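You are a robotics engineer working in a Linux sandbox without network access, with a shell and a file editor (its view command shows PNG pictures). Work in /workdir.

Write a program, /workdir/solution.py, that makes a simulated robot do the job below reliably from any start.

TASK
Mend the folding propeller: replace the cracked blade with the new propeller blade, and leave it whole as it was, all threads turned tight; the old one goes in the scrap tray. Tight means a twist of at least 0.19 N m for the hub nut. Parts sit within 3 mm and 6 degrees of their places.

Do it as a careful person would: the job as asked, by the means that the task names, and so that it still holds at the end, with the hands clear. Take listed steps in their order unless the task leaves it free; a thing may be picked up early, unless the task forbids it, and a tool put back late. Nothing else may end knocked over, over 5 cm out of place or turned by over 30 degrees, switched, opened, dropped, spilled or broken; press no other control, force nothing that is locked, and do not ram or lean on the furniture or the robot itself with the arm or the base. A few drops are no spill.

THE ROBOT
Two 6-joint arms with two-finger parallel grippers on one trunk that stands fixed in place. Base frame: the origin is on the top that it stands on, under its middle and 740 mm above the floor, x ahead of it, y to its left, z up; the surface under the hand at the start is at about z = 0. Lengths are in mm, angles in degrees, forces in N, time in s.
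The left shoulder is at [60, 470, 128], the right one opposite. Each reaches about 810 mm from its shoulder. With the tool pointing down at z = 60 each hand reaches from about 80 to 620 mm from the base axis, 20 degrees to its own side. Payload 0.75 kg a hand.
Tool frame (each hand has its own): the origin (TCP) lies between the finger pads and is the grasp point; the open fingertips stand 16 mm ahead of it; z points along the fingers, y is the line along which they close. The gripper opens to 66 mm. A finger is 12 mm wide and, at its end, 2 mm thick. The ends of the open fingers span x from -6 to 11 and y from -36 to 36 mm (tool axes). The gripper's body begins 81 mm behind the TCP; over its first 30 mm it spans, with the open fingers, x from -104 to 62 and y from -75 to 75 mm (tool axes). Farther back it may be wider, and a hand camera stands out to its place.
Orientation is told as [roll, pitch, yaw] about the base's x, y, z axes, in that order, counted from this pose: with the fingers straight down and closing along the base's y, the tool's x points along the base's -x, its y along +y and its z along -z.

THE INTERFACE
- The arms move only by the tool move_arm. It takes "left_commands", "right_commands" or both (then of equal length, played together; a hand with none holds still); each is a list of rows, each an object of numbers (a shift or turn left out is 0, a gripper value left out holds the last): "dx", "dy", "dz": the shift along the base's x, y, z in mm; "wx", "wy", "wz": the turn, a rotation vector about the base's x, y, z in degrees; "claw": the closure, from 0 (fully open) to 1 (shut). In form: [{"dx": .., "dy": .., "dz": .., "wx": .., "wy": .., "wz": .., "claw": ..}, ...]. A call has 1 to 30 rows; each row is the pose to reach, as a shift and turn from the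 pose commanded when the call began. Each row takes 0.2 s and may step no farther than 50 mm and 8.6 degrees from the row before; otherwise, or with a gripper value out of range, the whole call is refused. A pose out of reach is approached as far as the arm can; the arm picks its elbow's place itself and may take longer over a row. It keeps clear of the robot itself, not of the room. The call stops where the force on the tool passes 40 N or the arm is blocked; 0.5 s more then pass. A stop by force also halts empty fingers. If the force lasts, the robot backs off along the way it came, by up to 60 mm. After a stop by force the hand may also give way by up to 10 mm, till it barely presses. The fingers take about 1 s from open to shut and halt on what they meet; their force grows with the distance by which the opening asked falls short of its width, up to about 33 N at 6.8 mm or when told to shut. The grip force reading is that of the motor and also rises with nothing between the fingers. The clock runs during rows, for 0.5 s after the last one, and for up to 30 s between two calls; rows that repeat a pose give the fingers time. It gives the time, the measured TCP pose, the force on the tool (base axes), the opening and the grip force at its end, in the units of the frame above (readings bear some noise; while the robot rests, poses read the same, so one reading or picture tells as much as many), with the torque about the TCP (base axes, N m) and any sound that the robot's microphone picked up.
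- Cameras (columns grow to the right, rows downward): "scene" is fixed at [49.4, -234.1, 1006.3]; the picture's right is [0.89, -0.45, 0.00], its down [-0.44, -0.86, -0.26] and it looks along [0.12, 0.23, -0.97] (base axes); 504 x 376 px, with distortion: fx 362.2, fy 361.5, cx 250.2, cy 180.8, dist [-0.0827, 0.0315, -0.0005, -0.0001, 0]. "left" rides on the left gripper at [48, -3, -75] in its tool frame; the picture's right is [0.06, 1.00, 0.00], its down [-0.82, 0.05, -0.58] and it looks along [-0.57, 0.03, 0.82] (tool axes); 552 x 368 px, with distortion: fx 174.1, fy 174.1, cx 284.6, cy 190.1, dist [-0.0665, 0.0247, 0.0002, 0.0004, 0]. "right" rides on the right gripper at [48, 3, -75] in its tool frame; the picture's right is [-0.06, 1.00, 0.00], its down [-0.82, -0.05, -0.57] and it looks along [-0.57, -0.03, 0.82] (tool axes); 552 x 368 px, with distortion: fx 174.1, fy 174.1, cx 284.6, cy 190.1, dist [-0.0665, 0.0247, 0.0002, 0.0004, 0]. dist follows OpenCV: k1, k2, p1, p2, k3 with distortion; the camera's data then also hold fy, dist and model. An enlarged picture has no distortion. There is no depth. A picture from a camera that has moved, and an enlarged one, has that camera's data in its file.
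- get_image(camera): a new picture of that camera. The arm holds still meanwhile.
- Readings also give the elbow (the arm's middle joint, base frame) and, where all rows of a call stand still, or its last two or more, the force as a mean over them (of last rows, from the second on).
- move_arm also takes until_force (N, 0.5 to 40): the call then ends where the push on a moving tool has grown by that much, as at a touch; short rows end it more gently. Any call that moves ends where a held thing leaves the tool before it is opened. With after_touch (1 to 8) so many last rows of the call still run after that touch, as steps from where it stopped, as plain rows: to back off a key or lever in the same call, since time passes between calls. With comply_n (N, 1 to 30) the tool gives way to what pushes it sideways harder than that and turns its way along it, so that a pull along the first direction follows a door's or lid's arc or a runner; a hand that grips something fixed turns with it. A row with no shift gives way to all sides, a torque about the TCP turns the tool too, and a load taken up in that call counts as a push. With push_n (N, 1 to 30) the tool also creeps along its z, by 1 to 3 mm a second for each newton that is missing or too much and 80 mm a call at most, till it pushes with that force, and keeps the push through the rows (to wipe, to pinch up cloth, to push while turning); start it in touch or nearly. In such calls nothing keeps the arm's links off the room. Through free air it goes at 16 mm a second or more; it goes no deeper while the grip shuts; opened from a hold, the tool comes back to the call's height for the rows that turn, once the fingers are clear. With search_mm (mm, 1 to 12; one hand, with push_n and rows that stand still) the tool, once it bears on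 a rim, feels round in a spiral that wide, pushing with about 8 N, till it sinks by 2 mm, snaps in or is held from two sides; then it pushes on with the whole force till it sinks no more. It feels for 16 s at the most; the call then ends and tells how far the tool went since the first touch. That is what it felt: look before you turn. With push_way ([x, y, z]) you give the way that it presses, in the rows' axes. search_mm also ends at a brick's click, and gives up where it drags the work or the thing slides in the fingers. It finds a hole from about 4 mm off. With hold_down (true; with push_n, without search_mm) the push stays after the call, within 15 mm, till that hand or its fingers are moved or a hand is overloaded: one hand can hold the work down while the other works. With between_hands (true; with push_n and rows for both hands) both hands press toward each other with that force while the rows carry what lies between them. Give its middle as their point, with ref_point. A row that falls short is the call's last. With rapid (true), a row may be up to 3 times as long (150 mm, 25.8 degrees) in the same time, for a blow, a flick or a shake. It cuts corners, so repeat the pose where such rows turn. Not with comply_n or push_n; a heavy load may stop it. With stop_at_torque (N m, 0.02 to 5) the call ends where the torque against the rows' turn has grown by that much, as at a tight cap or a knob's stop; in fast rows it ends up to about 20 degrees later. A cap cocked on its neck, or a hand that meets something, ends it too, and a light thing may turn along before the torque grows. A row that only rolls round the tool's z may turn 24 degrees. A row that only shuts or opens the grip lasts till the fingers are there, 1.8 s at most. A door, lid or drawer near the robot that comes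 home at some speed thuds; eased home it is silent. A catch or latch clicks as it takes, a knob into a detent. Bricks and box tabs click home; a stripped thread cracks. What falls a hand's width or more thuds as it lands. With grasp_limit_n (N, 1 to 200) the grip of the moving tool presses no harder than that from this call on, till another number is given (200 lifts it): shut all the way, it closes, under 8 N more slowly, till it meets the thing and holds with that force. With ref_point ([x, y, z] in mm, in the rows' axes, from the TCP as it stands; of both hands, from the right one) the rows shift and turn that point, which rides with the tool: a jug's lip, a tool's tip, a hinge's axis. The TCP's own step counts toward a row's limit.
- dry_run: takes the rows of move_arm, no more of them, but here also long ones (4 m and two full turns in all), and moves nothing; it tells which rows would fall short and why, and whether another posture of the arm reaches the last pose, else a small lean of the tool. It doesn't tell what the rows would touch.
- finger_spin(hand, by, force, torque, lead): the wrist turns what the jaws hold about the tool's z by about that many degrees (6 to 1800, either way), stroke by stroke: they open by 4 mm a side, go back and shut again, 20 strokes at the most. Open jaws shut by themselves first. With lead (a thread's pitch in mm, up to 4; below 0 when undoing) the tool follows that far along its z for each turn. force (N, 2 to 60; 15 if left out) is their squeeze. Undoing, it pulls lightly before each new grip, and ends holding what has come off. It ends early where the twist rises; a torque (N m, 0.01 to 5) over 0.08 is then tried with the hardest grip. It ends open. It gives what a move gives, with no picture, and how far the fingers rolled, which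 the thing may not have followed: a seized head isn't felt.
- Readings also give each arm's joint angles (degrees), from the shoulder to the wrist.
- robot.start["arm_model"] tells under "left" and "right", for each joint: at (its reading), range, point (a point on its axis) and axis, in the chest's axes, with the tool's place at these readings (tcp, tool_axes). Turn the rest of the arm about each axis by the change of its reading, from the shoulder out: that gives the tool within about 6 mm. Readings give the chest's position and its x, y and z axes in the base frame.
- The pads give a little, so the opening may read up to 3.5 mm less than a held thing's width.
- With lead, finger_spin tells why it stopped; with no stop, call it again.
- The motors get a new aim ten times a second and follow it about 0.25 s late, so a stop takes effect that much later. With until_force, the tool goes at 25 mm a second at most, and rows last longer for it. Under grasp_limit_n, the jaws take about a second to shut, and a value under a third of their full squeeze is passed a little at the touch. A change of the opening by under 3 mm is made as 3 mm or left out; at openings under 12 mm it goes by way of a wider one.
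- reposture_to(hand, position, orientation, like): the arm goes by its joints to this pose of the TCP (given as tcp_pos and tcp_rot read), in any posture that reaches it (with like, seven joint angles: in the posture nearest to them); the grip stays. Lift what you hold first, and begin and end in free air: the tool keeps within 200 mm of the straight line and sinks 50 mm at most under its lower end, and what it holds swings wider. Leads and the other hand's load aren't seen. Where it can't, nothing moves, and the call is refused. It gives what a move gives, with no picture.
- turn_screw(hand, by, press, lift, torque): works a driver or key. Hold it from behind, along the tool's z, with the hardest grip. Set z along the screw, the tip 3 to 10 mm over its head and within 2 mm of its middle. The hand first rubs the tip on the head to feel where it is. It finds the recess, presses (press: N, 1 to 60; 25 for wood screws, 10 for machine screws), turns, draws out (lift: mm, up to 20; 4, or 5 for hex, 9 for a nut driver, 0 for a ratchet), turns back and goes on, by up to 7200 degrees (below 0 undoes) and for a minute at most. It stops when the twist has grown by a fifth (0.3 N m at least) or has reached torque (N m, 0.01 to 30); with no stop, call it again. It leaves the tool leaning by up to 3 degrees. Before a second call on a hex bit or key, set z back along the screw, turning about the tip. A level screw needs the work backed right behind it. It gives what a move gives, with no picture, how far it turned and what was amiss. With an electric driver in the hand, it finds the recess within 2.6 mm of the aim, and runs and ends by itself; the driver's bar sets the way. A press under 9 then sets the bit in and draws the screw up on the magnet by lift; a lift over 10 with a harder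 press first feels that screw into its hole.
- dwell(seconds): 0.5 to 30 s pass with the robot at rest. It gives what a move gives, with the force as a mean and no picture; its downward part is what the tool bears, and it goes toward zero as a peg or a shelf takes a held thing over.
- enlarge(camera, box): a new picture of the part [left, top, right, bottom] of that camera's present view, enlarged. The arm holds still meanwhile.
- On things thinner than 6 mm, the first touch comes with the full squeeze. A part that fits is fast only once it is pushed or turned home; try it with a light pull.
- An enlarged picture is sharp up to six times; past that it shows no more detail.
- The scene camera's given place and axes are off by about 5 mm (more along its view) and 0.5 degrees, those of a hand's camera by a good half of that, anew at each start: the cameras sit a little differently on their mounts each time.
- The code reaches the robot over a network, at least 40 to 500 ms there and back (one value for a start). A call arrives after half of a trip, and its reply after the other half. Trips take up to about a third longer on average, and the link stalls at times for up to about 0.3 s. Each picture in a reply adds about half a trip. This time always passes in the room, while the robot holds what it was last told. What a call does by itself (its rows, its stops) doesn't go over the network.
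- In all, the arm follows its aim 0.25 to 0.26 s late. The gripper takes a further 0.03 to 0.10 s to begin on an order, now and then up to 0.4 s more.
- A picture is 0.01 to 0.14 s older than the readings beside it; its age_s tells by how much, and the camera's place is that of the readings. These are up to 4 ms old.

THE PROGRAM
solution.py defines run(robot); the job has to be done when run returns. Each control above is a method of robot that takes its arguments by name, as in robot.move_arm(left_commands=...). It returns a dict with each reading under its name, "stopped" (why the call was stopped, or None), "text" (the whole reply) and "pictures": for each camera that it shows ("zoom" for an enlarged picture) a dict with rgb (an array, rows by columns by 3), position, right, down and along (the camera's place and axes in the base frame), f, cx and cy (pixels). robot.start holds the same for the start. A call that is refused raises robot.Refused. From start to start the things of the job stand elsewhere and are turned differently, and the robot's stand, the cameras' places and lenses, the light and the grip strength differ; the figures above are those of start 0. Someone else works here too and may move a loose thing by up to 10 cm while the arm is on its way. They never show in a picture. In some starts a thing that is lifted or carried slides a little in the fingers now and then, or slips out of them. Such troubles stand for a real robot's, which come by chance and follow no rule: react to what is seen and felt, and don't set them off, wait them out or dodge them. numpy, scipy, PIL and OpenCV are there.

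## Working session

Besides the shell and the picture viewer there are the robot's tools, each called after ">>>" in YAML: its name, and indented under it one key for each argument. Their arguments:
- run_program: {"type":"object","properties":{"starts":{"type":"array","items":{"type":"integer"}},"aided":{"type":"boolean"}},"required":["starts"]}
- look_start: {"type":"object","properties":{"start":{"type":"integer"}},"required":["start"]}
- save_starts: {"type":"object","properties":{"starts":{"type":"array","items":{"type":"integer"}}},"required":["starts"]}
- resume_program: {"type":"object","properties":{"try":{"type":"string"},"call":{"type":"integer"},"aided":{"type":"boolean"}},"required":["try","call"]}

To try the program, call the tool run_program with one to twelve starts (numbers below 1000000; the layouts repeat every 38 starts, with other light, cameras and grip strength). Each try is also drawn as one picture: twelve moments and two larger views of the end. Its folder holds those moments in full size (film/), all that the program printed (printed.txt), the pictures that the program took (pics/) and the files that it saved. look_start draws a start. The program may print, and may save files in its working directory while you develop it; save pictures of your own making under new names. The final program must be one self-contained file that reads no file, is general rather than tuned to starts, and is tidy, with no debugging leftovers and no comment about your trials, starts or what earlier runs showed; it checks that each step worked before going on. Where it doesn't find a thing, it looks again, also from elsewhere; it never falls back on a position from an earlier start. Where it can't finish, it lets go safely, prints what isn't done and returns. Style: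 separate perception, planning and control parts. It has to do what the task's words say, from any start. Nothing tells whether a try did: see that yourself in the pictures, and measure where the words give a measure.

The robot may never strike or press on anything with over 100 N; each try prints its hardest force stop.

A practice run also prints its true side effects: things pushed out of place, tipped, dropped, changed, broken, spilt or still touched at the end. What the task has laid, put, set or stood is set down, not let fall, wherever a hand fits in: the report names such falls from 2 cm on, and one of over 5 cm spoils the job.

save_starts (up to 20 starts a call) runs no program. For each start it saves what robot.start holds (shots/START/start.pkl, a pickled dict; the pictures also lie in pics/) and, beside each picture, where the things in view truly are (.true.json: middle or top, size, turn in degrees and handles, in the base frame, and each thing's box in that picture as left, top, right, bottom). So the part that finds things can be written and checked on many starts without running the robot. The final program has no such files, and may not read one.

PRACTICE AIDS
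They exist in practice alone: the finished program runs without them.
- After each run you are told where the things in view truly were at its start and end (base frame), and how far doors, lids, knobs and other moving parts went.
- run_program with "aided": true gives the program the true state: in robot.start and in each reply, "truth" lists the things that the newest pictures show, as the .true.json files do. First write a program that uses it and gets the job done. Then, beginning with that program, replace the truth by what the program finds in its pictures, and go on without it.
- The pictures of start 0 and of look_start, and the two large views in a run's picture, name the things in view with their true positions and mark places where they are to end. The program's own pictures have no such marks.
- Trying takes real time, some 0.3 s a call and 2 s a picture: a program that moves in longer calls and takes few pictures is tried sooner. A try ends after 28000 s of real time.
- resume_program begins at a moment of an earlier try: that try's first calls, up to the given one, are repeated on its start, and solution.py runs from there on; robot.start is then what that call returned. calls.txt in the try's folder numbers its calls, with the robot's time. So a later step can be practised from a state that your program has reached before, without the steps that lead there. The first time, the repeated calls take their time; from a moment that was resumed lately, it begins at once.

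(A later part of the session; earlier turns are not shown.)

>>> run_program:
  starts: [20,22,25,27,29,30]
  aided: true

```text
start 20: the program ran to its end; ended at 82 s after 61 calls; force stops 0; side effects: none; picture: runs/028_start20/film.png
truly, at the start (base frame, mm): propeller blade middle [187.0, 342.0, 28.0], turned 17.0 degrees; propeller blade middle [215.0, 153.0, 49.0], turned 90.0 degrees; clamp bar middle [215.0, 50.0, 57.0], turned -90.0 degrees; spinner middle [215.0, 50.0, 85.0], turned -90.0 degrees; cracked blade middle [215.0, -53.0, 49.0], turned -90.0 degrees; scrap tray top [219.0, -286.0, 4.0], turned -105.0 degrees; leaflet middle [468.0, 44.0, 133.0], turned -104.0 degrees; blade rest middle [185.0, 342.0, 12.0], turned -73.0 degrees; parts bin middle [550.0, 390.0, 30.0], turned -90.0 degrees; scrap tray middle [219.0, -286.0, 14.0], turned -105.0 degrees; field case middle [570.0, -380.0, 38.0], turned -90.0 degrees; copper link middle [-20.0, -150.0, 8.0], turned -90.0 degrees
truly, at the end (base frame, mm): propeller blade middle [187.0, 342.0, 28.0], turned 17.0 degrees; propeller blade middle [215.0, 153.0, 49.0], turned 90.0 degrees; clamp bar middle [215.0, 50.0, 57.0], turned -90.0 degrees; spinner middle [215.0, 50.0, 85.0], turned -90.0 degrees; cracked blade middle [215.0, -53.0, 49.0], turned -90.0 degrees; scrap tray top [219.0, -286.0, 4.0], turned -105.0 degrees; field case middle [570.0, -380.0, 38.0], turned -90.0 degrees; blade rest middle [185.0, 342.0, 12.0], turned -73.0 degrees; parts bin middle [550.0, 390.0, 30.0], turned -90.0 degrees; parts bin middle [550.0, 560.0, 30.0], turned -90.0 degrees
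Could not look the propeller over: the right arm did not get there: stopped in row 21 (right hand): the arm was blocked; the commanded pose is now the measured one.
Could not look the propeller over: the right arm did not get there: out of reach.
Could not look the propeller over: the right arm did not get there: stopped in row 18 (right hand): the arm was blocked; the commanded pose is now the measured one.
Could not look the propeller over: the right arm did not get there: out of reach.
Could not look the propeller over: the right arm did not get there: stopped in row 16 (right hand): the arm was blocked; the commanded pose is now the measured one.
Could not clear the hands: the right arm did not get there: out of reach.
Could not clear the hands: the right arm did not get there: out of reach.
Could not clear the hands: the right arm did not get there: out of reach.
Could not clear the hands: the right arm did not get there: stopped in row 14 (right hand): the arm was blocked; the commanded pose is now the measured one.
Could not clear the hands: the right arm did not get there: stopped in row 13 (right hand): the arm was blocked; the commanded pose is now the measured one.
Not done: look the propeller over; take the spinner off; take the hub nut off; take the clamp bar off; put the cracked blade in the scrap tray; fit the new blade; keep the good blade in its place; fit the clamp bar; start the hub nut; turn the hub nut tight; press the spinner on.

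start 22: the program ran to its end; ended at 694 s after 499 calls; force stops 0; side effects: none; picture: runs/028_start22/film.png
truly, at the start (base frame, mm): propeller blade middle [167.0, 231.0, 28.0], turned -15.0 degrees; propeller blade middle [215.0, 53.0, 49.0], turned 90.0 degrees; clamp bar middle [215.0, -50.0, 57.0], turned -90.0 degrees; spinner middle [215.0, -50.0, 85.0], turned -90.0 degrees; cracked blade middle [215.0, -153.0, 49.0], turned -90.0 degrees; scrap tray top [295.0, -371.0, 4.0], turned -61.0 degrees; leaflet middle [574.0, -17.0, 133.0], turned -101.0 degrees; scrap tray middle [295.0, -371.0, 14.0], turned -61.0 degrees; blade rest middle [165.0, 232.0, 12.0], turned -105.0 degrees; parts bin middle [550.0, 290.0, 30.0], turned -90.0 degrees; copper link middle [-20.0, -250.0, 8.0], turned -90.0 degrees
truly, at the end (base frame, mm): propeller blade middle [215.0, -152.0, 49.0], turned -90.0 degrees; propeller blade middle [215.0, 53.0, 49.0], turned 90.0 degrees; clamp bar middle [216.0, -50.0, 57.0], turned -90.0 degrees; hub nut middle [215.0, -50.0, 69.0], turned -19.0 degrees; spinner middle [215.0, -50.0, 85.0], turned -44.0 degrees; cracked blade middle [296.0, -367.0, 8.0], turned -151.0 degrees; scrap tray top [295.0, -371.0, 4.0], turned -61.0 degrees; scrap tray middle [295.0, -371.0, 14.0], turned -61.0 degrees; field case middle [570.0, -480.0, 38.0], turned -90.0 degrees; parts bin middle [550.0, 460.0, 30.0], turned -90.0 degrees; parts bin middle [550.0, 290.0, 30.0], turned -90.0 degrees; blade rest middle [165.0, 232.0, 12.0], turned -105.0 degrees
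Could not take the hub nut off: the held thing left the tool.
Could not press the spinner on: the held thing left the tool.
The propeller is mended.

start 25: the program ran to its end; ended at 635 s after 312 calls; force stops 0; side effects: none; picture: runs/028_start25/film.png
truly, at the start (base frame, mm): propeller blade middle [163.0, 308.0, 28.0], turned 24.0 degrees; propeller blade middle [215.0, 103.0, 49.0], turned 90.0 degrees; clamp bar middle [215.0, 0.0, 57.0], turned -90.0 degrees; spinner middle [215.0, 0.0, 85.0], turned -90.0 degrees; cracked blade middle [215.0, -103.0, 49.0], turned -90.0 degrees; scrap tray top [202.0, -215.0, 4.0], turned -97.0 degrees; leaflet middle [558.0, 12.0, 133.0], turned -100.0 degrees; scrap tray middle [202.0, -215.0, 14.0], turned -97.0 degrees; blade rest middle [161.0, 308.0, 12.0], turned -66.0 degrees; copper link middle [-20.0, -200.0, 8.0], turned -90.0 degrees
truly, at the end (base frame, mm): propeller blade middle [102.0, -86.0, 2.0], turned -50.0 degrees; propeller blade middle [215.0, 103.0, 49.0], turned 90.0 degrees; clamp bar middle [314.0, 97.0, 5.0], turned -90.0 degrees; hub nut middle [127.0, 97.0, 8.0], turned -88.0 degrees; spinner middle [126.0, 21.0, 23.0], turned -90.0 degrees; cracked blade middle [198.0, -214.0, 8.0], turned -7.0 degrees; scrap tray top [202.0, -215.0, 4.0], turned -97.0 degrees; field case middle [570.0, -430.0, 38.0], turned -90.0 degrees; parts bin middle [550.0, 510.0, 30.0], turned -90.0 degrees; parts bin middle [550.0, 340.0, 30.0], turned -90.0 degrees; blade rest middle [161.0, 308.0, 12.0], turned -66.0 degrees; scrap tray middle [202.0, -215.0, 14.0], turned -97.0 degrees
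Could not take the clamp bar off: the held thing left the tool.
Could not fit the new blade: the held thing left the tool.
Could not fit the new blade: the right arm did not get there: out of reach.
Could not fit the new blade: the right arm did not get there: out of reach.
Could not fit the new blade: the right arm did not get there: out of reach.
Could not fit the new blade: the right arm did not get there: out of reach.
Not done: fit the new blade; keep the good blade in its place; fit the clamp bar; start the hub nut; turn the hub nut tight; press the spinner on.

start 27: the program ran to its end; ended at 572 s after 379 calls; force stops 0; side effects: blade nut on the floor; picture: runs/028_start27/film.png
truly, at the start (base frame, mm): propeller blade middle [277.0, 382.0, 28.0], turned 5.0 degrees; propeller blade middle [215.0, 153.0, 49.0], turned 90.0 degrees; clamp bar middle [215.0, 50.0, 57.0], turned -90.0 degrees; spinner middle [215.0, 50.0, 85.0], turned -90.0 degrees; cracked blade middle [215.0, -53.0, 49.0], turned -90.0 degrees; scrap tray top [305.0, -270.0, 4.0], turned -82.0 degrees; leaflet middle [431.0, 50.0, 133.0], turned -102.0 degrees; blade rest middle [275.0, 382.0, 12.0], turned -85.0 degrees; scrap tray middle [305.0, -270.0, 14.0], turned -82.0 degrees; parts bin middle [550.0, 390.0, 30.0], turned -90.0 degrees; field case middle [570.0, -380.0, 38.0], turned -90.0 degrees; copper link middle [-20.0, -150.0, 8.0], turned -90.0 degrees; parts bin middle [550.0, 560.0, 30.0], turned -90.0 degrees
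truly, at the end (base frame, mm): propeller blade middle [215.0, -53.0, 49.0], turned -90.0 degrees; propeller blade middle [215.0, 153.0, 49.0], turned 90.0 degrees; clamp bar middle [215.0, 50.0, 58.0], turned -90.0 degrees; hub nut middle [-61.0, 867.0, -732.0], turned 118.0 degrees; spinner middle [127.0, 51.0, 23.0], turned -89.0 degrees; cracked blade middle [303.0, -256.0, 8.0], turned 9.0 degrees; scrap tray top [307.0, -262.0, 4.0], turned -82.0 degrees; blade rest middle [275.0, 382.0, 12.0], turned -85.0 degrees; scrap tray middle [307.0, -262.0, 14.0], turned -82.0 degrees; field case middle [577.0, -378.0, 38.0], turned -92.0 degrees; parts bin middle [550.0, 390.0, 30.0], turned -90.0 degrees; parts bin middle [550.0, 560.0, 30.0], turned -90.0 degrees
Could not put the cracked blade in the scrap tray: the held thing left the tool.
Could not start the hub nut: the held thing left the tool.
Could not start the hub nut: the hub nut is not where it was.
Could not start the hub nut: the hub nut is not where it was.
Could not start the hub nut: the hub nut is not where it was.
Could not start the hub nut: the hub nut is not where it was.
Not done: start the hub nut; turn the hub nut tight; press the spinner on.

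start 29: the program ran to its end; ended at 773 s after 560 calls; force stops 0; side effects: none; picture: runs/028_start29/film.png
truly, at the start (base frame, mm): propeller blade middle [146.0, 313.0, 28.0], turned 16.0 degrees; propeller blade middle [165.0, 153.0, 49.0], turned 90.0 degrees; clamp bar middle [165.0, 50.0, 57.0], turned -90.0 degrees; spinner middle [165.0, 50.0, 85.0], turned -90.0 degrees; cracked blade middle [165.0, -53.0, 49.0], turned -90.0 degrees; scrap tray top [245.0, -279.0, 4.0], turned -115.0 degrees; leaflet middle [514.0, 61.0, 133.0], turned -79.0 degrees; scrap tray middle [245.0, -279.0, 14.0], turned -115.0 degrees; blade rest middle [145.0, 313.0, 12.0], turned -74.0 degrees; parts bin middle [500.0, 390.0, 30.0], turned -90.0 degrees; field case middle [520.0, -380.0, 38.0], turned -90.0 degrees; parts bin middle [500.0, 560.0, 30.0], turned -90.0 degrees
truly, at the end (base frame, mm): propeller blade middle [165.0, -53.0, 49.0], turned -90.0 degrees; propeller blade middle [165.0, 153.0, 49.0], turned 90.0 degrees; clamp bar middle [165.0, 50.0, 57.0], turned -90.0 degrees; spinner middle [165.0, 50.0, 85.0], turned 24.0 degrees; cracked blade middle [246.0, -282.0, 6.0], turned -21.0 degrees; scrap tray top [241.0, -286.0, 4.0], turned -111.0 degrees; field case middle [520.0, -380.0, 38.0], turned -90.0 degrees; parts bin middle [500.0, 390.0, 30.0], turned -90.0 degrees; parts bin middle [500.0, 560.0, 30.0], turned -90.0 degrees; scrap tray middle [241.0, -286.0, 14.0], turned -111.0 degrees; blade rest middle [145.0, 313.0, 12.0], turned -74.0 degrees
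Could not put the cracked blade in the scrap tray: the held thing left the tool.
Could not put the cracked blade in the scrap tray: the right arm did not get there: stopped in row 13 (right hand): the held thing left the tool; the commanded pose is now the measured one.
Could not press the spinner on: the held thing left the tool.
Looking further: the spinner is not where it was.
The propeller is mended.

start 30: the program ran to its end; ended at 451 s after 270 calls; force stops 0; side effects: none; picture: runs/028_start30/film.png
truly, at the start (base frame, mm): propeller blade middle [135.0, 251.0, 28.0], turned -5.0 degrees; propeller blade middle [165.0, 103.0, 49.0], turned 90.0 degrees; clamp bar middle [165.0, 0.0, 57.0], turned -90.0 degrees; spinner middle [165.0, 0.0, 85.0], turned -90.0 degrees; cracked blade middle [165.0, -103.0, 49.0], turned -90.0 degrees; scrap tray top [185.0, -233.0, 4.0], turned -71.0 degrees; leaflet middle [460.0, -9.0, 133.0], turned -91.0 degrees; scrap tray middle [185.0, -233.0, 14.0], turned -71.0 degrees; blade rest middle [133.0, 251.0, 12.0], turned -95.0 degrees; parts bin middle [500.0, 340.0, 30.0], turned -90.0 degrees; field case middle [520.0, -430.0, 38.0], turned -90.0 degrees
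truly, at the end (base frame, mm): propeller blade middle [135.0, 251.0, 28.0], turned -5.0 degrees; propeller blade middle [165.0, 103.0, 49.0], turned 90.0 degrees; clamp bar middle [322.0, -16.0, 12.0], turned 5.0 degrees; hub nut middle [76.0, 99.0, 8.0], turned -12.0 degrees; spinner middle [259.0, 83.0, 23.0], turned -142.0 degrees; cracked blade middle [165.0, -103.0, 49.0], turned -90.0 degrees; scrap tray top [185.0, -233.0, 4.0], turned -71.0 degrees; field case middle [520.0, -430.0, 38.0], turned -90.0 degrees; parts bin middle [500.0, 510.0, 30.0], turned -90.0 degrees; parts bin middle [500.0, 340.0, 30.0], turned -90.0 degrees; scrap tray middle [185.0, -233.0, 14.0], turned -71.0 degrees; blade rest middle [133.0, 251.0, 12.0], turned -95.0 degrees
Could not take the spinner off: the held thing left the tool.
Could not take the spinner off: the left arm did not get there: out of reach.
Could not take the clamp bar off: the left arm did not get there: stopped in row 6 (left hand): the held thing left the tool; the commanded pose is now the measured one.
Could not take the clamp bar off: the clamp bar is not in the fingers.
Could not take the clamp bar off: the clamp bar is not in the fingers.
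Could not take the clamp bar off: the clamp bar is not where it was.
Could not take the clamp bar off: the clamp bar is not in the fingers.
Not done: take the clamp bar off; put the cracked blade in the scrap tray; fit the new blade; keep the good blade in its place; fit the clamp bar; start the hub nut; turn the hub nut tight; press the spinner on.
```

```bash
cd /workdir; cat b.sh; wc -l dev/p*.py dev/dbg.py dev/drop.py; df -h . | tail -1; ls runs | tail -20
```

```text
#!/bin/bash
cd /workdir/dev; cat p0_geom.py p1_vision.py p2_shapes.py p3_find.py p4_arm.py p5_plan.py p6_skills.py p7_job.py dbg.py "$@" > ../solution.py; python3 -m py_compile ../solution.py
  103 dev/p0_geom.py
  308 dev/p1_vision.py
  109 dev/p2_shapes.py
  190 dev/p3_find.py
  264 dev/p4_arm.py
  185 dev/p5_plan.py
  415 dev/p6_skills.py
  233 dev/p7_job.py
   10 dev/pic.py
   67 dev/dbg.py
   47 dev/drop.py
 1931 total
/dev/vda        252G   15G   67G  18% /
026_start83
026_start87
027_start20
027_start21
027_start22
027_start23
027_start24
027_start25
027_start26
027_start27
027_start29
027_start30
027_start31
027_start32
028_start20
028_start22
028_start25
028_start27
028_start29
028_start30
```

```bash
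cd /workdir; cat dev/p0_geom.py dev/p4_arm.py
```

```text
import copy
from collections import namedtuple
from itertools import product

import cv2
import numpy as np
from scipy.spatial.transform import Rotation

# ============================================================================
# Geometry. A pose is a 4 x 4 matrix; lengths are in mm, angles in degrees.
# ============================================================================

X, Y, Z = np.eye(3)
FINGERS_DOWN = np.diag([-1.0, 1.0, -1.0])


def turn(vector):
    return Rotation.from_rotvec(np.asarray(vector, float), degrees=True).as_matrix()


def turn_vector(rotation):
    return Rotation.from_matrix(rotation).as_rotvec(degrees=True)


def pose(place=(0, 0, 0), rotation=None):
    out = np.eye(4)
    out[:3, 3] = place
    if rotation is not None:
        out[:3, :3] = rotation
    return out


def flat_pose(place, yaw=0.0):
    return pose(place, turn(yaw * Z))


def tool_pose(place, yaw=0.0):
    """The tool with its fingers straight down."""
    return pose(place, turn(yaw * Z) @ FINGERS_DOWN)


def inverse(p):
    return pose(-p[:3, :3].T @ p[:3, 3], p[:3, :3].T)


def carry(p, points):
    return np.asarray(points, float) @ p[:3, :3].T + p[:3, 3]


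def shifted(p, shift):
    return pose(p[:3, 3] + shift, p[:3, :3])


def gap(goal, now):
    """Shift and turn that take one pose to the other, as six numbers."""
    return np.r_[goal[:3, 3] - now[:3, 3], turn_vector(goal[:3, :3] @ now[:3, :3].T)]


def stepped(p, step):
    return pose(p[:3, 3] + step[:3], turn(step[3:]) @ p[:3, :3])


def at_height(p, z):
    return shifted(p, (z - p[2, 3]) * Z)


def on_table(p):
    return flat_pose((p[0, 3], p[1, 3], 0), yaw_of(p))


def line_through(poses, shift, angle):
    """Poses on straight lines through the given ones, no more than this shift and this angle apart."""
    line = [poses[0]]
    for last, goal in zip(poses, poses[1:]):
        step = gap(goal, last)
        count = int(np.ceil(max(norm(step[:3]) / shift, norm(step[3:]) / angle, 1e-6)))
        line += [stepped(last, step * k / count) for k in range(1, count + 1)]
    return line


def norm(vector):
    return float(np.linalg.norm(vector))


def unit(vectors):
    return vectors / np.maximum(np.linalg.norm(vectors, axis=-1, keepdims=True), 1e-9)


def wrap(angle, period=360.0):
    return (angle + period / 2) % period - period / 2


def bearing(vector):
    return float(np.degrees(np.arctan2(vector[1], vector[0])))


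def yaw_of(p):
    return bearing(p[:3, 0])


def tilt_of(p):
    return float(np.degrees(np.arccos(np.clip(p[2, 2], -1, 1))))


# ============================================================================
# Control: the arms
# ============================================================================

JOINT_PLAY = np.array([0.17, 1.1, 0.5, 0.17, 0.3, 0.27])
JOINT_SAG = np.array([0.0, -1.1, -0.4, 0.0, 0.0, 0.0])
JOINT_ERROR = np.array([1.0, 1.5, 1.5, 3.0, 3.0, 3.0])
STRAIGHT_ELBOW, EASY_BENDS = 13.0, (10.0, 80.0, 0.0, 90.0)
FULL_OPENING = 66.0
ROW_KEYS = ("dx", "dy", "dz", "wx", "wy", "wz")
ROW_SHIFT, ROW_TURN, ROW_COUNT = 49.0, 8.5, 30


class Trouble(Exception):
    """A step did not work."""


class Chain:
    """An arm's kinematics, from the robot's own description."""

    def __init__(self, model, chest):
        self.used = [k for k, axis in enumerate(model["axis"]) if norm(axis) > 0.5]
        self.at = np.array(model["at"])[self.used]
        self.low, self.high = np.array(model["range"], float)[self.used].T
        self.low[2] = STRAIGHT_ELBOW
        self.points = np.array(model["point"])[self.used] + chest
        self.axes = unit(np.array(model["axis"])[self.used])
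        axes = Rotation.from_matrix(np.array(model["tool_axes"]).T).as_matrix()
        self.tool = pose(np.array(model["tcp"]) + chest, axes)
        self.shoulder = self.points[1]

    def forward(self, joints):
        """The tool's pose and its change for one degree of each joint."""
        link, points, axes = np.eye(4), [], []
        for point, axis, rotation in zip(self.points, self.axes, turn(self.axes * (joints - self.at)[:, None])):
            points.append(carry(link, point))
            axes.append(link[:3, :3] @ axis)
            link = link @ pose(point - rotation @ point, rotation)
        tool, axes = link @ self.tool, np.array(axes)
        return tool, np.vstack([np.radians(np.cross(axes, tool[:3, 3] - points).T), axes.T])

    def solve(self, goal, joints):
        """The joint angles for a pose, from a nearby posture; None where it is out of reach."""
        for _ in range(40):
            joints = np.clip(joints, self.low, self.high)
            tool, slopes = self.forward(joints)
            miss = gap(goal, tool)
            if norm(miss) < 0.003:
                return joints
            step = np.linalg.solve(slopes.T @ slopes + 1e-4 * np.eye(6), slopes.T @ miss)
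            joints = joints + step / max(1.0, np.abs(step).max() / 15)
        return None

    def reach(self, goal):
        """The joint angles for a pose, wherever the arm is now; None where it is out of reach."""
        swing = wrap(bearing(goal[:3, 3] - self.shoulder) - bearing(self.tool[:3, 3] - self.shoulder))
        twist = wrap(yaw_of(goal) - yaw_of(self.tool) - swing)
        return self.solve(goal, wrap(np.r_[self.at[0] + swing * self.axes[0, 2], EASY_BENDS,
                                           self.at[5] + twist * self.axes[5, 2]]))


class Link:
    """The robot and its newest readings."""

    def __init__(self, robot):
        self.robot, self.readings = robot, robot.start
        self.gains = {camera: camera_gain(picture) for camera, picture in robot.start["pictures"].items()}

    def call(self, name, **arguments):
        try:
            reply = getattr(self.robot, name)(**arguments)
        except self.robot.Refused as refusal:
            raise Trouble(f"{name} was refused: {refusal}") from refusal
        if "left_tcp_pos" in reply:
            self.readings = reply
        return reply

    def look(self, camera):
        return View(self.call("get_image", camera=camera)["pictures"][camera], self.gains[camera])

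    def look_closer(self, camera, wide, points):
        """An enlarged view of the part of a wide view that holds these points."""
        spots = wide.pixels(np.asarray(points, float))
        low, high = spots.min(0), spots.max(0)
        half = wide.size / 2 * np.clip(((high - low) / wide.size).max(), 1 / 6, 0.9)
        middle = np.clip((low + high) / 2, half, wide.size - half)
        box = [int(v) for v in (*(middle - half), *(middle + half))]
        view = View(self.call("enlarge", camera=camera, box=box)["pictures"]["zoom"], self.gains[camera])
        view.camera = wide.camera
        return view


class Arm:
    """Moves one hand by its true pose, allowing for the joints' play and for the errors of their readings."""

    def __init__(self, link, side):
        self.link, self.side = link, side
        self.sign = 1 if side == "left" else -1
        self.chain = Chain(link.readings["arm_model"][side], np.array(link.readings["chest position"]))
        self.sag, self.joint_error, self.tool_error = JOINT_SAG, np.zeros(6), np.zeros(6)
        self.aim = self.mount = None

    def reading(self, name):
        return self.link.readings[f"{self.side}_{name}"]

    @property
    def read_pose(self):
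        rotation = Rotation.from_euler("xyz", self.reading("tcp_rot"), degrees=True).as_matrix()
        return pose(self.reading("tcp_pos"), rotation @ FINGERS_DOWN)

    @property
    def joints(self):
        rough = np.array(self.reading("joint angles"))[self.chain.used]
        fine = self.chain.solve(self.read_pose, rough)
        return rough if fine is None else fine

    @property
    def pose(self):
        return stepped(self.chain.forward(self.joints + self.joint_error)[0], self.tool_error)

    @property
    def opening(self):
        return self.reading("gripper_width")

    def set_true_pose(self, true):
        """Takes a measured pose of the tool as the truth, and puts the readings' error down to the joints."""
        joints = self.joints
        tool, slopes = self.chain.forward(joints)
        scale = np.array([2.0, 2.0, 2.0, 0.3, 0.3, 0.3])
        slopes = slopes / scale[:, None]
        self.joint_error = np.linalg.solve(slopes.T @ slopes + np.diag(JOINT_ERROR ** -2.0),
                                           slopes.T @ (gap(true, tool) / scale))
        self.tool_error = gap(true, self.chain.forward(joints + self.joint_error)[0])

    def joints_along(self, poses):
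        """The joint readings at which the tool is truly at these poses."""
        joints, path = self.joints + self.joint_error, []
        for goal in poses:
            joints = self.chain.solve(stepped(goal, -self.tool_error), joints)
            if joints is None:
                raise Trouble(f"the {self.side} hand cannot reach {np.round(goal[:3, 3])}")
            path.append(joints - self.joint_error)
        return path

    def anchor(self):
        """Commands outright the aim that keeps the hand where it is, so that the aim is known from here on."""
        self.aim = self.chain.forward(self.joints + self.sag)[0]
        angles = Rotation.from_matrix(self.aim[:3, :3] @ FINGERS_DOWN).as_euler("xyz", degrees=True)
        self.link.call("reposture_to", hand=self.side, position=self.aim[:3, 3].tolist(),
                       orientation=angles.tolist(), like=self.reading("joint angles"))

    def row(self, aim, opening=None):
        row = dict(zip(ROW_KEYS, map(float, gap(aim, self.aim))))
        return row if opening is None else {**row, "claw": float(1 - min(opening / FULL_OPENING, 1))}

    def send(self, aims, openings=None, **options):
        """Commands these poses, and these openings of the jaws, one a row."""
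        rows = [self.row(*step) for step in zip(aims, openings or [None] * len(aims))]
        reply = self.link.call("move_arm", **{f"{self.side}_commands": rows}, **options)
        if reply["stopped"] or "out of reach" in reply["text"]:
            self.anchor()
            raise Trouble(f"the {self.side} arm did not get there: {reply['stopped'] or 'out of reach'}")
        self.aim = aims[-1]

    def play(self, path, free=True):
        """Follows a path of joint readings. Each joint's aim leads it by its play, in the way it has to go.

        A free move, one that touches nothing, also shows how far the joints sag under their aims."""
        start = previous = self.joints
        aimed = self.chain.solve(self.aim, start)
        lead, aims = np.zeros(6) if aimed is None else aimed - start - self.sag, []
        for joints in path:
            limit = np.maximum(JOINT_PLAY, np.abs(lead) * (lead * (joints - previous) >= 0))
            lead = np.clip(lead + (joints - previous) * JOINT_PLAY / 0.04, -limit, limit)
            aims.append(self.chain.forward(joints + self.sag + lead)[0])
            previous = joints
        aims = line_through([self.aim, *aims], ROW_SHIFT, ROW_TURN)[1:]
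        for piece in np.array_split(aims, int(np.ceil(len(aims) / ROW_COUNT))):
            self.send(piece)
        if free:
            now = self.joints
            lead = lead + previous - now
            slid = (np.abs(now - start) > 0.25) & (np.abs(previous - start) > 0.1) & (lead * (now - start) > 0)
            limit = JOINT_PLAY * np.where(slid, 1.15, 2.0)
            sag = self.sag + lead - np.clip(lead, -limit, limit)
            if np.abs(sag - JOINT_SAG).max() > 3:
                self.anchor()
                raise Trouble(f"the {self.side} arm is held back")
            self.sag = sag

    def move(self, *goals, pace=25.0, free=True):
        """Goes through the poses in straight lines, at pace mm a row, and eases into the last one."""
        poses = line_through([self.pose, *goals], pace, min(6.0, pace / 2))
        poses.insert(-1, stepped(poses[-1], gap(poses[-2], poses[-1]) / 4))
        self.play(self.joints_along(poses[1:]), free)

    def settle(self, goal, within=0.6, point=(0, 0, 16), angle=0.6, tries=6):
        """Nudges the joints till a point of the tool is where the goal has it. Tells whether it got there."""
        point = pose(point)
        allowed = np.array([within, within, 1.5 * within, angle, angle, angle])
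        for attempt in range(tries + 1):
            now = self.pose
            miss = gap(goal @ point, now @ point) / allowed
            if max(norm(miss[:2]), abs(miss[2]), norm(miss[3:5]), abs(miss[5])) < 1:
                return True
            if attempt == tries:
                return False
            joints = self.joints
            slopes = self.chain.forward(joints + self.joint_error)[1]
            slopes[:3] += np.radians(np.cross(slopes[3:].T, now[:3, :3] @ point[:3, 3]).T)
            self.play([joints + fewest_joints(slopes / allowed[:, None], miss)])

    def slack_aim(self, goal=None):
        """The aim that lies in the middle of the joints' play, with the tool at the goal or where it is."""
        joints = self.joints if goal is None else self.joints_along([goal])[0]
        return self.chain.forward(joints + self.sag)[0]

    def open_to(self, opening):
        self.send([self.aim], [opening])

    def shut(self, force=200):
        self.send([self.aim] * 2, [0.0] * 2, grasp_limit_n=force)

    def look(self):
        view = self.link.look(self.side)
        if self.mount is None:
            self.mount = inverse(self.read_pose) @ view.camera
        view.camera = self.pose @ self.mount
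        return view

    def hide_fingers(self, view):
        for edge in finger_edges(max(self.opening, 0.0)):
            spots = view.pixels(carry(view.camera @ inverse(self.mount), edge))
            far = [spots[k] + 900 * unit(spots[k] - spots[j]) for k, j in ((0, 1), (-1, -2))]
            view.hide(np.vstack([spots, far]), margin=1 + view.focal[0] / 300)

    def gauge_camera(self, wide):
        """Measures how the camera sits on the hand, by the fingers in a view."""
        edges = finger_edges(self.opening)
        tool = wide.camera @ inverse(self.mount)
        views = [wide, self.link.look_closer(self.side, wide, carry(tool, np.vstack(edges)))]
        found = fit([view.within(tool) for view in views], [Contour(edge, "dark", "light", 0.7) for edge in edges],
                    pose(), [3, 3, 3, 0.3, 0.3, 0.3], 8)
        log('mount', gap(found.pose, pose()), found.support, found.count); keep('mount', views[1].within(tool), ([Contour(edge, "dark", "light", 0.7) for edge in edges], found.pose))  #DBG
        if found.support > 0.35:
            self.mount = inverse(found.pose) @ self.mount
            wide.camera = tool @ self.mount
        return found.support > 0.35


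def fewest_joints(slopes, miss):
    """A joint step that takes most of the miss away and stirs as few joints as it can: each may stick or jump."""
    scatter = np.sum((slopes * np.array([0.07, 0.15, 0.13, 0.07, 0.09, 0.09])) ** 2, 0)
    best_cost, best = np.inf, None
    for choice in range(1, 64):
        used = [k for k in range(6) if choice >> k & 1]
        step = np.zeros(6)
        step[used] = np.linalg.lstsq(slopes[:, used], miss, rcond=None)[0]
        cost = norm(slopes @ step - miss) ** 2 + 0.5 * scatter[used].sum() + 0.02 * norm(step) ** 2
        if cost < best_cost:
            best_cost, best = cost, step
    return best
```

```bash
cd /workdir; cat dev/p5_plan.py dev/p7_job.py
```

```text
# ============================================================================
# Planning: which hand takes a part and how, by which way, and to where
# ============================================================================

CARRY_HEIGHT, EASY_REACH, MOST_EFFORT = 135.0, 440.0, 15.0
PAD, FINGERTIP = np.array([3.5, 0.0, 14.0]), np.array([4.0, 0.0, 16.0])
HAND_OUTLINE = np.array([(x, side * y, -81.0) for side in (1, -1) for x, y in
                         [(-104, 0), (-98, 35), (-55, 62), (-25, 75), (25, 75), (62, 45), (80, 0)]])
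# Sections of a finger: its z in the tool, its ends in x, and its thickness.
FINGER_SECTIONS = [(16, -1, 9, 2), (6, -5, 10, 8), (-4, -8, 12, 14), (-24, -14, 16, 22), (-50, -20, 20, 32)]
# A round part that is let go at this tilt rocks onto its base.
ROCKING_TILT = 24.0


def hand_points(opening):
    """Points on the fingers, at this opening, and on the gripper's body."""
    fingers = [(x, side * (opening / 2 + out), z) for z, *ends, thick in FINGER_SECTIONS
               for x in ends for out in (0, thick) for side in (1, -1)]
    return np.vstack([fingers, HAND_OUTLINE])


def strain(arm, tool):
    """How near the ends of its joints' ranges an arm is at a pose: 0 at ease, infinite out of reach."""
    joints = arm.chain.reach(tool)
    if joints is None:
        return np.inf
    return (max(55 - joints[2], 0) ** 2 / 100 + max(25 - joints[4], 0) ** 2 / 20
            + max(abs(joints[5]) - 120, 0) ** 2 / 200)


def effort(arm, tool):
    """The strain at a pose and above it."""
    return (strain(arm, tool) + strain(arm, at_height(tool, CARRY_HEIGHT))) / 2


def within_reach(arm, tool):
    """The pose itself or, near the end of the arm's reach, that pose with the fingers leaning outward."""
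    axis = unit(np.cross(tool[:3, 3] - arm.chain.shoulder, Z))
    for lean in range(0, 31, 3):
        leaning = stepped(tool, np.r_[0, 0, 0, lean * axis])
        joints = arm.chain.reach(leaning)
        if joints is not None and joints[2] > 18:
            return leaning
    return tool


def facing(part, place, yaw):
    """Of the poses in which a part looks the same, the one nearest to this yaw; on its side, the one with y level."""
    if part.on_side(place):
        return pose(place[:3, 3], turn(bearing(place[:3, 2]) * Z) @ turn(tilt_of(place) * Y))
    twist = yaw - yaw_of(place)
    return place @ flat_pose((0, 0, 0), twist - (wrap(twist, part.period) if part.period else 0))


def grips(part):
    """The tool's poses on a part, each with a price.

    A blade may be taken from either end, and at a slant. A part on its side is taken with the tool leaning
    towards its top."""
    if part.on_side(part.pose):
        middle, tilt = min(part.points[:, 2].max() / 2, 14.0) * Z, tilt_of(part.pose)
        half = (tilt - ROCKING_TILT) / 2
        return [(price, pose(middle, turn((lean - tilt) * Y)) @ tool_pose((0, 0, 0), flip) @ pose(3 * Z - PAD))
                for price, lean, flip in ((0, half - 5, 0), (0, half + 5, 180), (60, 0, 0), (60, 0, 180))]
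    upright = tool_pose(part.grip)
    if not part.is_blade:
        return [(0.0, upright)]
    return [(flip / 180 + slant / 5, upright @ pose(PAD, turn(flip * Z) @ turn(-slant * Y)) @ pose(-PAD))
            for flip in (0, 180) for slant in (0, 8, 15)]


def clash(bench, relief, tool, opening):
    return bench.room.clash(relief, carry(tool, hand_points(opening)))


def crowding(bench, part, tool):
    """How much room the hand and its open fingers lack round a part on the table."""
    feet = np.array([(0, side * (part.width / 2 + out), 16) for side in (-1, 1) for out in (14, 26)])
    lack = np.maximum(5 - bench.space(carry(tool, feet), part), 0).sum()
    return lack + bench.room.intrusion(carry(tool, HAND_OUTLINE)) / 4


def plan_grip(arms, bench, part, places):
    """The arm and the grip that most easily take a part and, if they can, bring it to one of the places.

    Also gives the part's pose as that grip counts it. Of equally good arms, the first is chosen."""
    options, relief = [], bench.relief(part)
    for rank, arm in enumerate(arms):
        yaw = yaw_of(bench.stand) + arm.home_yaw
        for twist in (0,) if part.mounted or part.is_blade else (0, 45, -45, 90, -90, 180):
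            start = facing(part, part.pose, yaw + twist)
            for price, grip in grips(part):
                price += 0 if part.is_blade else 3 * rank + abs(twist) / 15
                price += effort(arm, start @ grip)
                if not part.mounted:
                    price += crowding(bench, part, start @ grip) + 3 * clash(bench, relief, start @ grip, part.width + 20)
                price += min([MOST_EFFORT] + [effort(arm, facing(part, place, yaw) @ grip) for place in places])
                options.append((price, arm, grip, start))
    price, arm, grip, start = min(options, key=lambda option: option[0])
    log('grip', part.name, arm.side, six(grip), six(start), price)  #DBG
    if np.isinf(price):
        raise Trouble(f"no hand can reach the {part.name}")
    return arm, grip, start


def plan_route(arm, room, start, goal, load):
    """The price and the waypoints of the clearest level way between two poses; load is in the tool's frame."""
    first, last = arm.chain.reach(start), arm.chain.reach(goal)
    if first is None or last is None:
        return np.inf, [goal]
    midway = arm.chain.forward((first + last) / 2)[0][:3, :3]
    if norm(gap(goal, start)[3:]) < 120:
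        midway = stepped(start, gap(goal, start) / 2)[:3, :3]
    a, b = start[:3, 3], goal[:3, 3]
    outline, options = np.vstack([HAND_OUTLINE, load]), []
    for corner in ((a + b) / 2, np.r_[a[0], b[1:]], np.r_[b[0], a[1], b[2]]):
        for route in ([pose(corner, midway), goal],
                      [pose(a, midway), pose(a, goal[:3, :3]), pose(corner, goal[:3, :3]), goal],
                      [pose(corner, start[:3, :3]), pose(b, start[:3, :3]), pose(b, midway), goal]):
            line = line_through([start, *route], 20, 8)
            price = len(line) / 10 + room.intrusion(np.vstack([carry(tool, outline) for tool in line]))
            options.append((price + max(strain(arm, tool) for tool in [*line[::4], *route]), route))
    return min(options, key=lambda option: option[0])


def plan_drag(arm, bench, part):
    """The tool's pose with its shut fingers on a flat part, and the shift that draws the part out into the open."""
    relief, ends = bench.relief(part), (45, 130) if part.is_blade else (-13, 13)
    tools = [tool_pose(carry(part.pose, (x, 0, part.sight)), yaw_of(bench.stand) + arm.home_yaw) @ pose(-FINGERTIP)
             for x in np.linspace(*ends, 4)]
    tool = min(tools, key=lambda tool: 10 * clash(bench, relief, tool, 0) - abs((inverse(bench.stand) @ tool)[0, 3]))
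    outline = carry(part.pose, part.footprint)

    def price(shift):
        blocked = sum(bench.room.lookup(relief, outline + share * shift).mean() + clash(
            bench, relief, shifted(tool, share * shift), 0) for share in (0.25, 0.5, 0.75, 1.0))
        return blocked + strain(arm, shifted(tool, shift)) - np.minimum(bench.space(outline + shift, part), 35).mean()

    shift = min(ring(60, 0, count=16), key=price)
    log('drag', six(tool), shift)  #DBG
    return tool, shift


def resting_poses(arm):
    """The poses about a point on the table in which an arm can leave its load.

    A part that it took lying on its side is brought so near upright that it rocks onto its base, or else is laid
    down again another way round."""
    part, slant = arm.load, 180 - tilt_of(arm.held)
    if part.period or slant < 30:
        return [flat_pose((0, 0, 0), yaw_of(tool_pose((0, 0, 0), arm.home_yaw) @ arm.held))]
    if slant > tilt_of(part.toppled) - 15:
        outward = bearing(arm.pose[:3, 3] - arm.chain.shoulder)
        return [flat_pose((0, 0, 0), outward + yaw) @ part.toppled for yaw in (135, 180, 225)]
    tipped = pose(part.width / 2 * np.sin(np.radians(ROCKING_TILT)) * Z, turn(ROCKING_TILT * Y))
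    return [flat_pose((0, 0, 0), yaw) @ tipped for yaw in range(0, 360, 45)]


def plan_parking(arm, taker, bench):
    """A pose for an arm's load on the bare table: near the stand, clear of the rest, and easy for the taker to reach."""
    part, grip, relief = arm.load, inverse(arm.held), bench.relief(arm.load)
    spine = np.outer(np.linspace(*np.sort(part.points[:, 0])[[0, -1]] + (13, -13), 7), X)
    parked = [other.pose[:2, 3] for other in bench.others(part) if not other.mounted]
    options = []
    for x, y, resting in product((*range(-150, -80, 15), *range(90, 220, 15)), range(-240, 241, 20), resting_poses(arm)):
        place = bench.stand @ shifted(resting, (x, y, 0))
        space = bench.space(carry(place, spine), part).min()
        if space > 35 and all(norm(place[:2, 3] - other) > 78 for other in parked):
            swept = np.vstack([carry(tool, HAND_OUTLINE) for tool in line_through([arm.pose, place @ grip], 20, 8)])
            stretch = max(norm(gap(place, pose(taker.chain.shoulder))[:2]) - EASY_REACH, 0)
            price = np.hypot(x, y) / 20 + max(48 - space, 0) / 2 + stretch / 10 + bench.room.intrusion(swept)
            options.append((price + 3 * clash(bench, relief, place @ grip, part.width + 16), place))
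    options = [(price + effort(arm, place @ grip), place) for price, place in options]
    price, place = min(options, key=lambda option: option[0], default=(np.inf, None))
    if np.isinf(price):
        raise Trouble(f"there is no room to put the {part.name} down")
    log('parking', part.name, six(inverse(bench.stand) @ place), six(place)[:2], price)  #DBG
    return place


def tray_places(tray):
    """The two poses in which a blade lies along the middle of the tray."""
    return [tray @ flat_pose(TRAY_FLOOR * Z, yaw) @ pose(-BLADE_MIDDLE * X) for yaw in (0, 180)]


# ============================================================================
# The job
# ============================================================================

LOOKOUTS = [(200, 150, 230), (200, 380, 230)]


class Job:
    def __init__(self, robot):
        self.link, self.bench = Link(robot), Bench()
        self.hands = [Hand(self.link, side, self.bench) for side in ("left", "right")]
        self.fitter, self.nut_is_undone = None, False

    def use(self, hand):
        """Clears the table of the other hand."""
        for other in self.hands:
            if other is not hand:
                other.retire()
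        return hand

    def nearest(self, place):
        return min(self.hands, key=lambda hand: norm(hand.chain.shoulder - place[:3, 3]) - 20 * hand.sign)

    def hunt(self, what, finder, hands=None):
        """Looks for a thing with the scene camera, and then with the hands from several places."""
        self.use(None)
        found = finder(self.link.look("scene"))
        for hand in hands or self.hands:
            for x, y, z in LOOKOUTS:
                if found is None:
                    self.use(hand).travel(tool_pose((x, y * hand.sign, z), hand.home_yaw))
                    found = finder(hand.past_load(hand.see()[0]))
        if found is None:
            raise Trouble(f"the {what} is not to be seen")
        return found

    def survey(self):
        bench, seats = self.bench, BLADE_SEATS
        for hand in self.hands:
            hand.anchor()
            hand.open_to(FULL_OPENING)
        self.use(None)
        self.link.call("dwell", seconds=0.5)
        for hand in self.hands:
            hand.look()
        scene = self.link.look("scene")
        keep('scene', scene)  #DBG
        bench.stand = self.hunt("stand", lambda view: find_stand(view, *WORK_AREA, np.arange(-88, 90, 4.0)))
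        bench.good.seat, bench.cracked.seat = seats
        self.fitter = self.nearest(bench.stand)
        for part, z in ((bench.bar, BAR_SEAT), (bench.nut, NUT_SEAT), (bench.spinner, NUT_SEAT)):
            part.seat = flat_pose((0, 0, z), self.fitter.home_yaw)
        for part in (bench.good, bench.cracked, bench.bar, bench.nut, bench.spinner):
            bench.mount(part)
        views, marks = [scene], np.zeros(2)
        for hand in sorted(self.hands, key=lambda hand: hand is self.fitter):
            self.use(hand).travel(hand.over_stand(0, 70 * hand.sign, 185))
            view = hand.look()
            hand.gauge_camera(view)
            hand.hide_fingers(view)
            guess = find_stand(view, bench.stand[:3, 3], 60, yaw_of(bench.stand) + np.arange(-10, 11, 2.0))
            hand.take_bearing([view], bench.stand if guess is None else guess)
            hand.take_bearing([view])
            views.append(view)
            for k, seat in enumerate(seats):
                place = bench.stand @ seat
                close = self.link.look_closer(hand.side, view, carry(place, WING_BODY[4:].reshape(-1, 3)))
                hand.hide_fingers(close)
                mark = blemish(close, place)
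                log('blemish', k, mark); keep(f'wing{k}', close, ([], place))  #DBG
                marks[k] += mark or 0.0
        bad = int(np.argmax(marks))
        bench.good.seat, bench.cracked.seat, bench.new.seat = seats[1 - bad], seats[bad], seats[bad]
        bench.mount(bench.good)
        bench.mount(bench.cracked)
        columns = [(np.zeros(3), 45.0)] + [(hand.chain.shoulder, 95.0) for hand in self.hands]
        bench.room = Room(views, bench.stand, columns)
        cv2.imwrite('room.png', np.hstack([bench.room.bare * 3, bench.room.depth * 3]).clip(0, 255).astype(np.uint8))  #DBG

    def holder(self, part):
        return next((hand for hand in self.hands if hand.load is part), None)

    def locate(self, part):
        """Finds a part whose place is in doubt: on its seat, near where it was, or anywhere on the table."""
        bench = self.bench
        part.mounted = False
        if part.pose is not None:
            if norm(gap(part.pose, bench.stand @ part.seat)[:2]) < 25:
                part.lost = part.fallen = not self.use(self.fitter).look_on_stand(part)
                if part.mounted:
                    return
            try:
                return self.use(self.nearest(part.pose)).look_over(part)
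            except Trouble as trouble:
                print(f"Looking further: {trouble}.")
        part.pose = self.hunt(part.name, lambda view: bench.find(view, part, *WORK_AREA))
        self.use(self.nearest(part.pose)).look_over(part)

    def pick_up(self, part, places):
        bench = self.bench
        if part.lost or part.pose is None:
            self.locate(part)
        hands = sorted(self.hands, key=lambda hand: hand is not self.fitter)
        hand, grip, part.pose = plan_grip(hands, bench, part, places)
        part.seat = facing(part, part.seat, hand.home_yaw)
        self.use(hand)
        if part is bench.nut and not self.nut_is_undone:
            hand.unscrew()
            hand.close_on(part)
            hand.lift_off()
            self.nut_is_undone = True
        elif part.mounted:
            hand.take_from_stand(part, grip)
        elif part.period and clash(bench, bench.relief(part), part.pose @ grip, part.width + 20) > 3:
            hand.drag(part, *plan_drag(hand, bench, part))
        else:
            hand.take_from_table(part, grip)

    def take(self, part, places=()):
        """Gives a hand that holds a part and can bring it to one of the places.

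        Where the hand that reaches the part cannot, it sets the part down for the other one."""
        for _ in range(8):
            hand = self.holder(part)
            if hand is None:
                self.pick_up(part, places)
            elif hand.holds_askew():
                self.use(hand).put_down(plan_parking(hand, hand, self.bench))
                part.lost = part.fallen = True
            elif not places or hand.can_bring([facing(part, place, hand.home_yaw) for place in places]):
                return self.use(hand)
            else:
                other = next(other for other in self.hands if other is not hand)
                self.use(hand).put_down(plan_parking(hand, other, self.bench))
        raise Trouble(f"no hand has got the {part.name}")

    def set_aside(self, part):
        hand = self.take(part)
        hand.put_down(plan_parking(hand, self.fitter, self.bench))

    def find_tray(self):
        self.bench.tray = self.hunt("scrap tray", lambda view: find_tray(view, *WORK_AREA), self.hands[::-1])

    def scrap(self):
        bench, part = self.bench, self.bench.cracked
        if not self.holder(part):
            self.find_tray()
        hand = self.take(part, tray_places(bench.tray))
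        for _ in range(4):
            was, bench.tray = bench.tray, self.use(hand).spot_tray()
            if bench.tray is None:
                self.find_tray()
            elif norm(gap(bench.tray, was)[:2]) < 40:
                break
        hand.put_down(min(tray_places(bench.tray), key=lambda place: norm(gap(place, hand.load_pose)[3:])))
        part.lost = True
        hand.open_to(FULL_OPENING)
        hand.travel(at_height(part.pose @ pose(-30 * X) @ inverse(hand.held), CARRY_HEIGHT + 30))
        view = hand.see()[0]
        tray, found = find_tray(view, bench.tray[:3, 3], 130), part.fit([view], part.pose, [5, 5, 3, 2, 2, 3], 10)
        log('in tray', six(found.pose), gap(found.pose, part.pose), found.support, found.count); keep('intray', view, (part.shape, found.pose))  #DBG
        if tray is None or found.support < 0.4 or not in_tray(tray, found.pose):
            raise Trouble("the cracked blade is not seen in the tray")
        bench.tray, part.pose, part.lost = tray, found.pose, False

    def fit_part(self, part, height, push, slack):
        """Puts a part on the stand at this height. push: how far the aim may go beyond; slack: the miss allowed."""
        hand = self.take(part, [self.bench.stand @ part.seat])
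        hand.slide_on()
        hand.press_home(height, push)
        hand.release()
        hand.check_seat(part, height, slack)

    def check_good_blade(self):
        """Puts the good blade back if it has been knocked off its seat."""
        good = self.bench.good
        if good.lost:
            self.locate(good)
        if not good.mounted:
            self.fit_part(good, BLADE_SEAT, 5, 5.0)

    def steps(self):
        bench = self.bench
        return [("look the propeller over", self.survey),
                ("take the spinner off", lambda: self.set_aside(bench.spinner)),
                ("take the hub nut off", lambda: self.set_aside(bench.nut)),
                ("take the clamp bar off", lambda: self.set_aside(bench.bar)),
                ("put the cracked blade in the scrap tray", self.scrap),
                ("fit the new blade", lambda: self.fit_part(bench.new, BLADE_SEAT, 5, 5.0)),
                ("keep the good blade in its place", self.check_good_blade),
                ("fit the clamp bar", lambda: self.fit_part(bench.bar, BAR_SEAT, 8, 1.5)),
                ("start the hub nut", lambda: self.fit_part(bench.nut, THREAD_START, 5, 2.0)),
                ("turn the hub nut tight", lambda: self.use(self.fitter).screw_tight()),
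                ("press the spinner on", lambda: self.fit_part(bench.spinner, NUT_SEAT, 20, 1.5))]

    def attempt(self, name, step):
        """Tries a step a few times. Tells whether it worked."""
        for _ in range(5):
            try:
                step()
                return True
            except Trouble as trouble:
                print(f"Could not {name}: {trouble}.")
                log('TROUBLE', trouble, _T[0]); truth('')  #DBG
                self.bench.good.lost = True
            for hand in self.hands:
                try:
                    hand.come_free()
                except Trouble as trouble:
                    print(f"While backing away: {trouble}.")
        return False

    def let_go(self):
        for hand in self.hands:
            if hand.load:
                self.use(hand).put_down(plan_parking(hand, hand, self.bench))

    def run(self):
        steps = self.steps()
        log('=====', steps[0][0], _T[0])  #DBG
        while steps and self.attempt(*steps[0]):
            steps.pop(0)
            log('=====', steps[0][0] if steps else 'end', _T[0])  #DBG
        self.attempt("let go", self.let_go)
        self.attempt("clear the hands", lambda: self.use(None))
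        print("Not done: " + "; ".join(name for name, _ in steps) + "." if steps else "The propeller is mended.")


def run(robot):
    robot = Rec(robot)  #DBG
    Job(robot).run()
```

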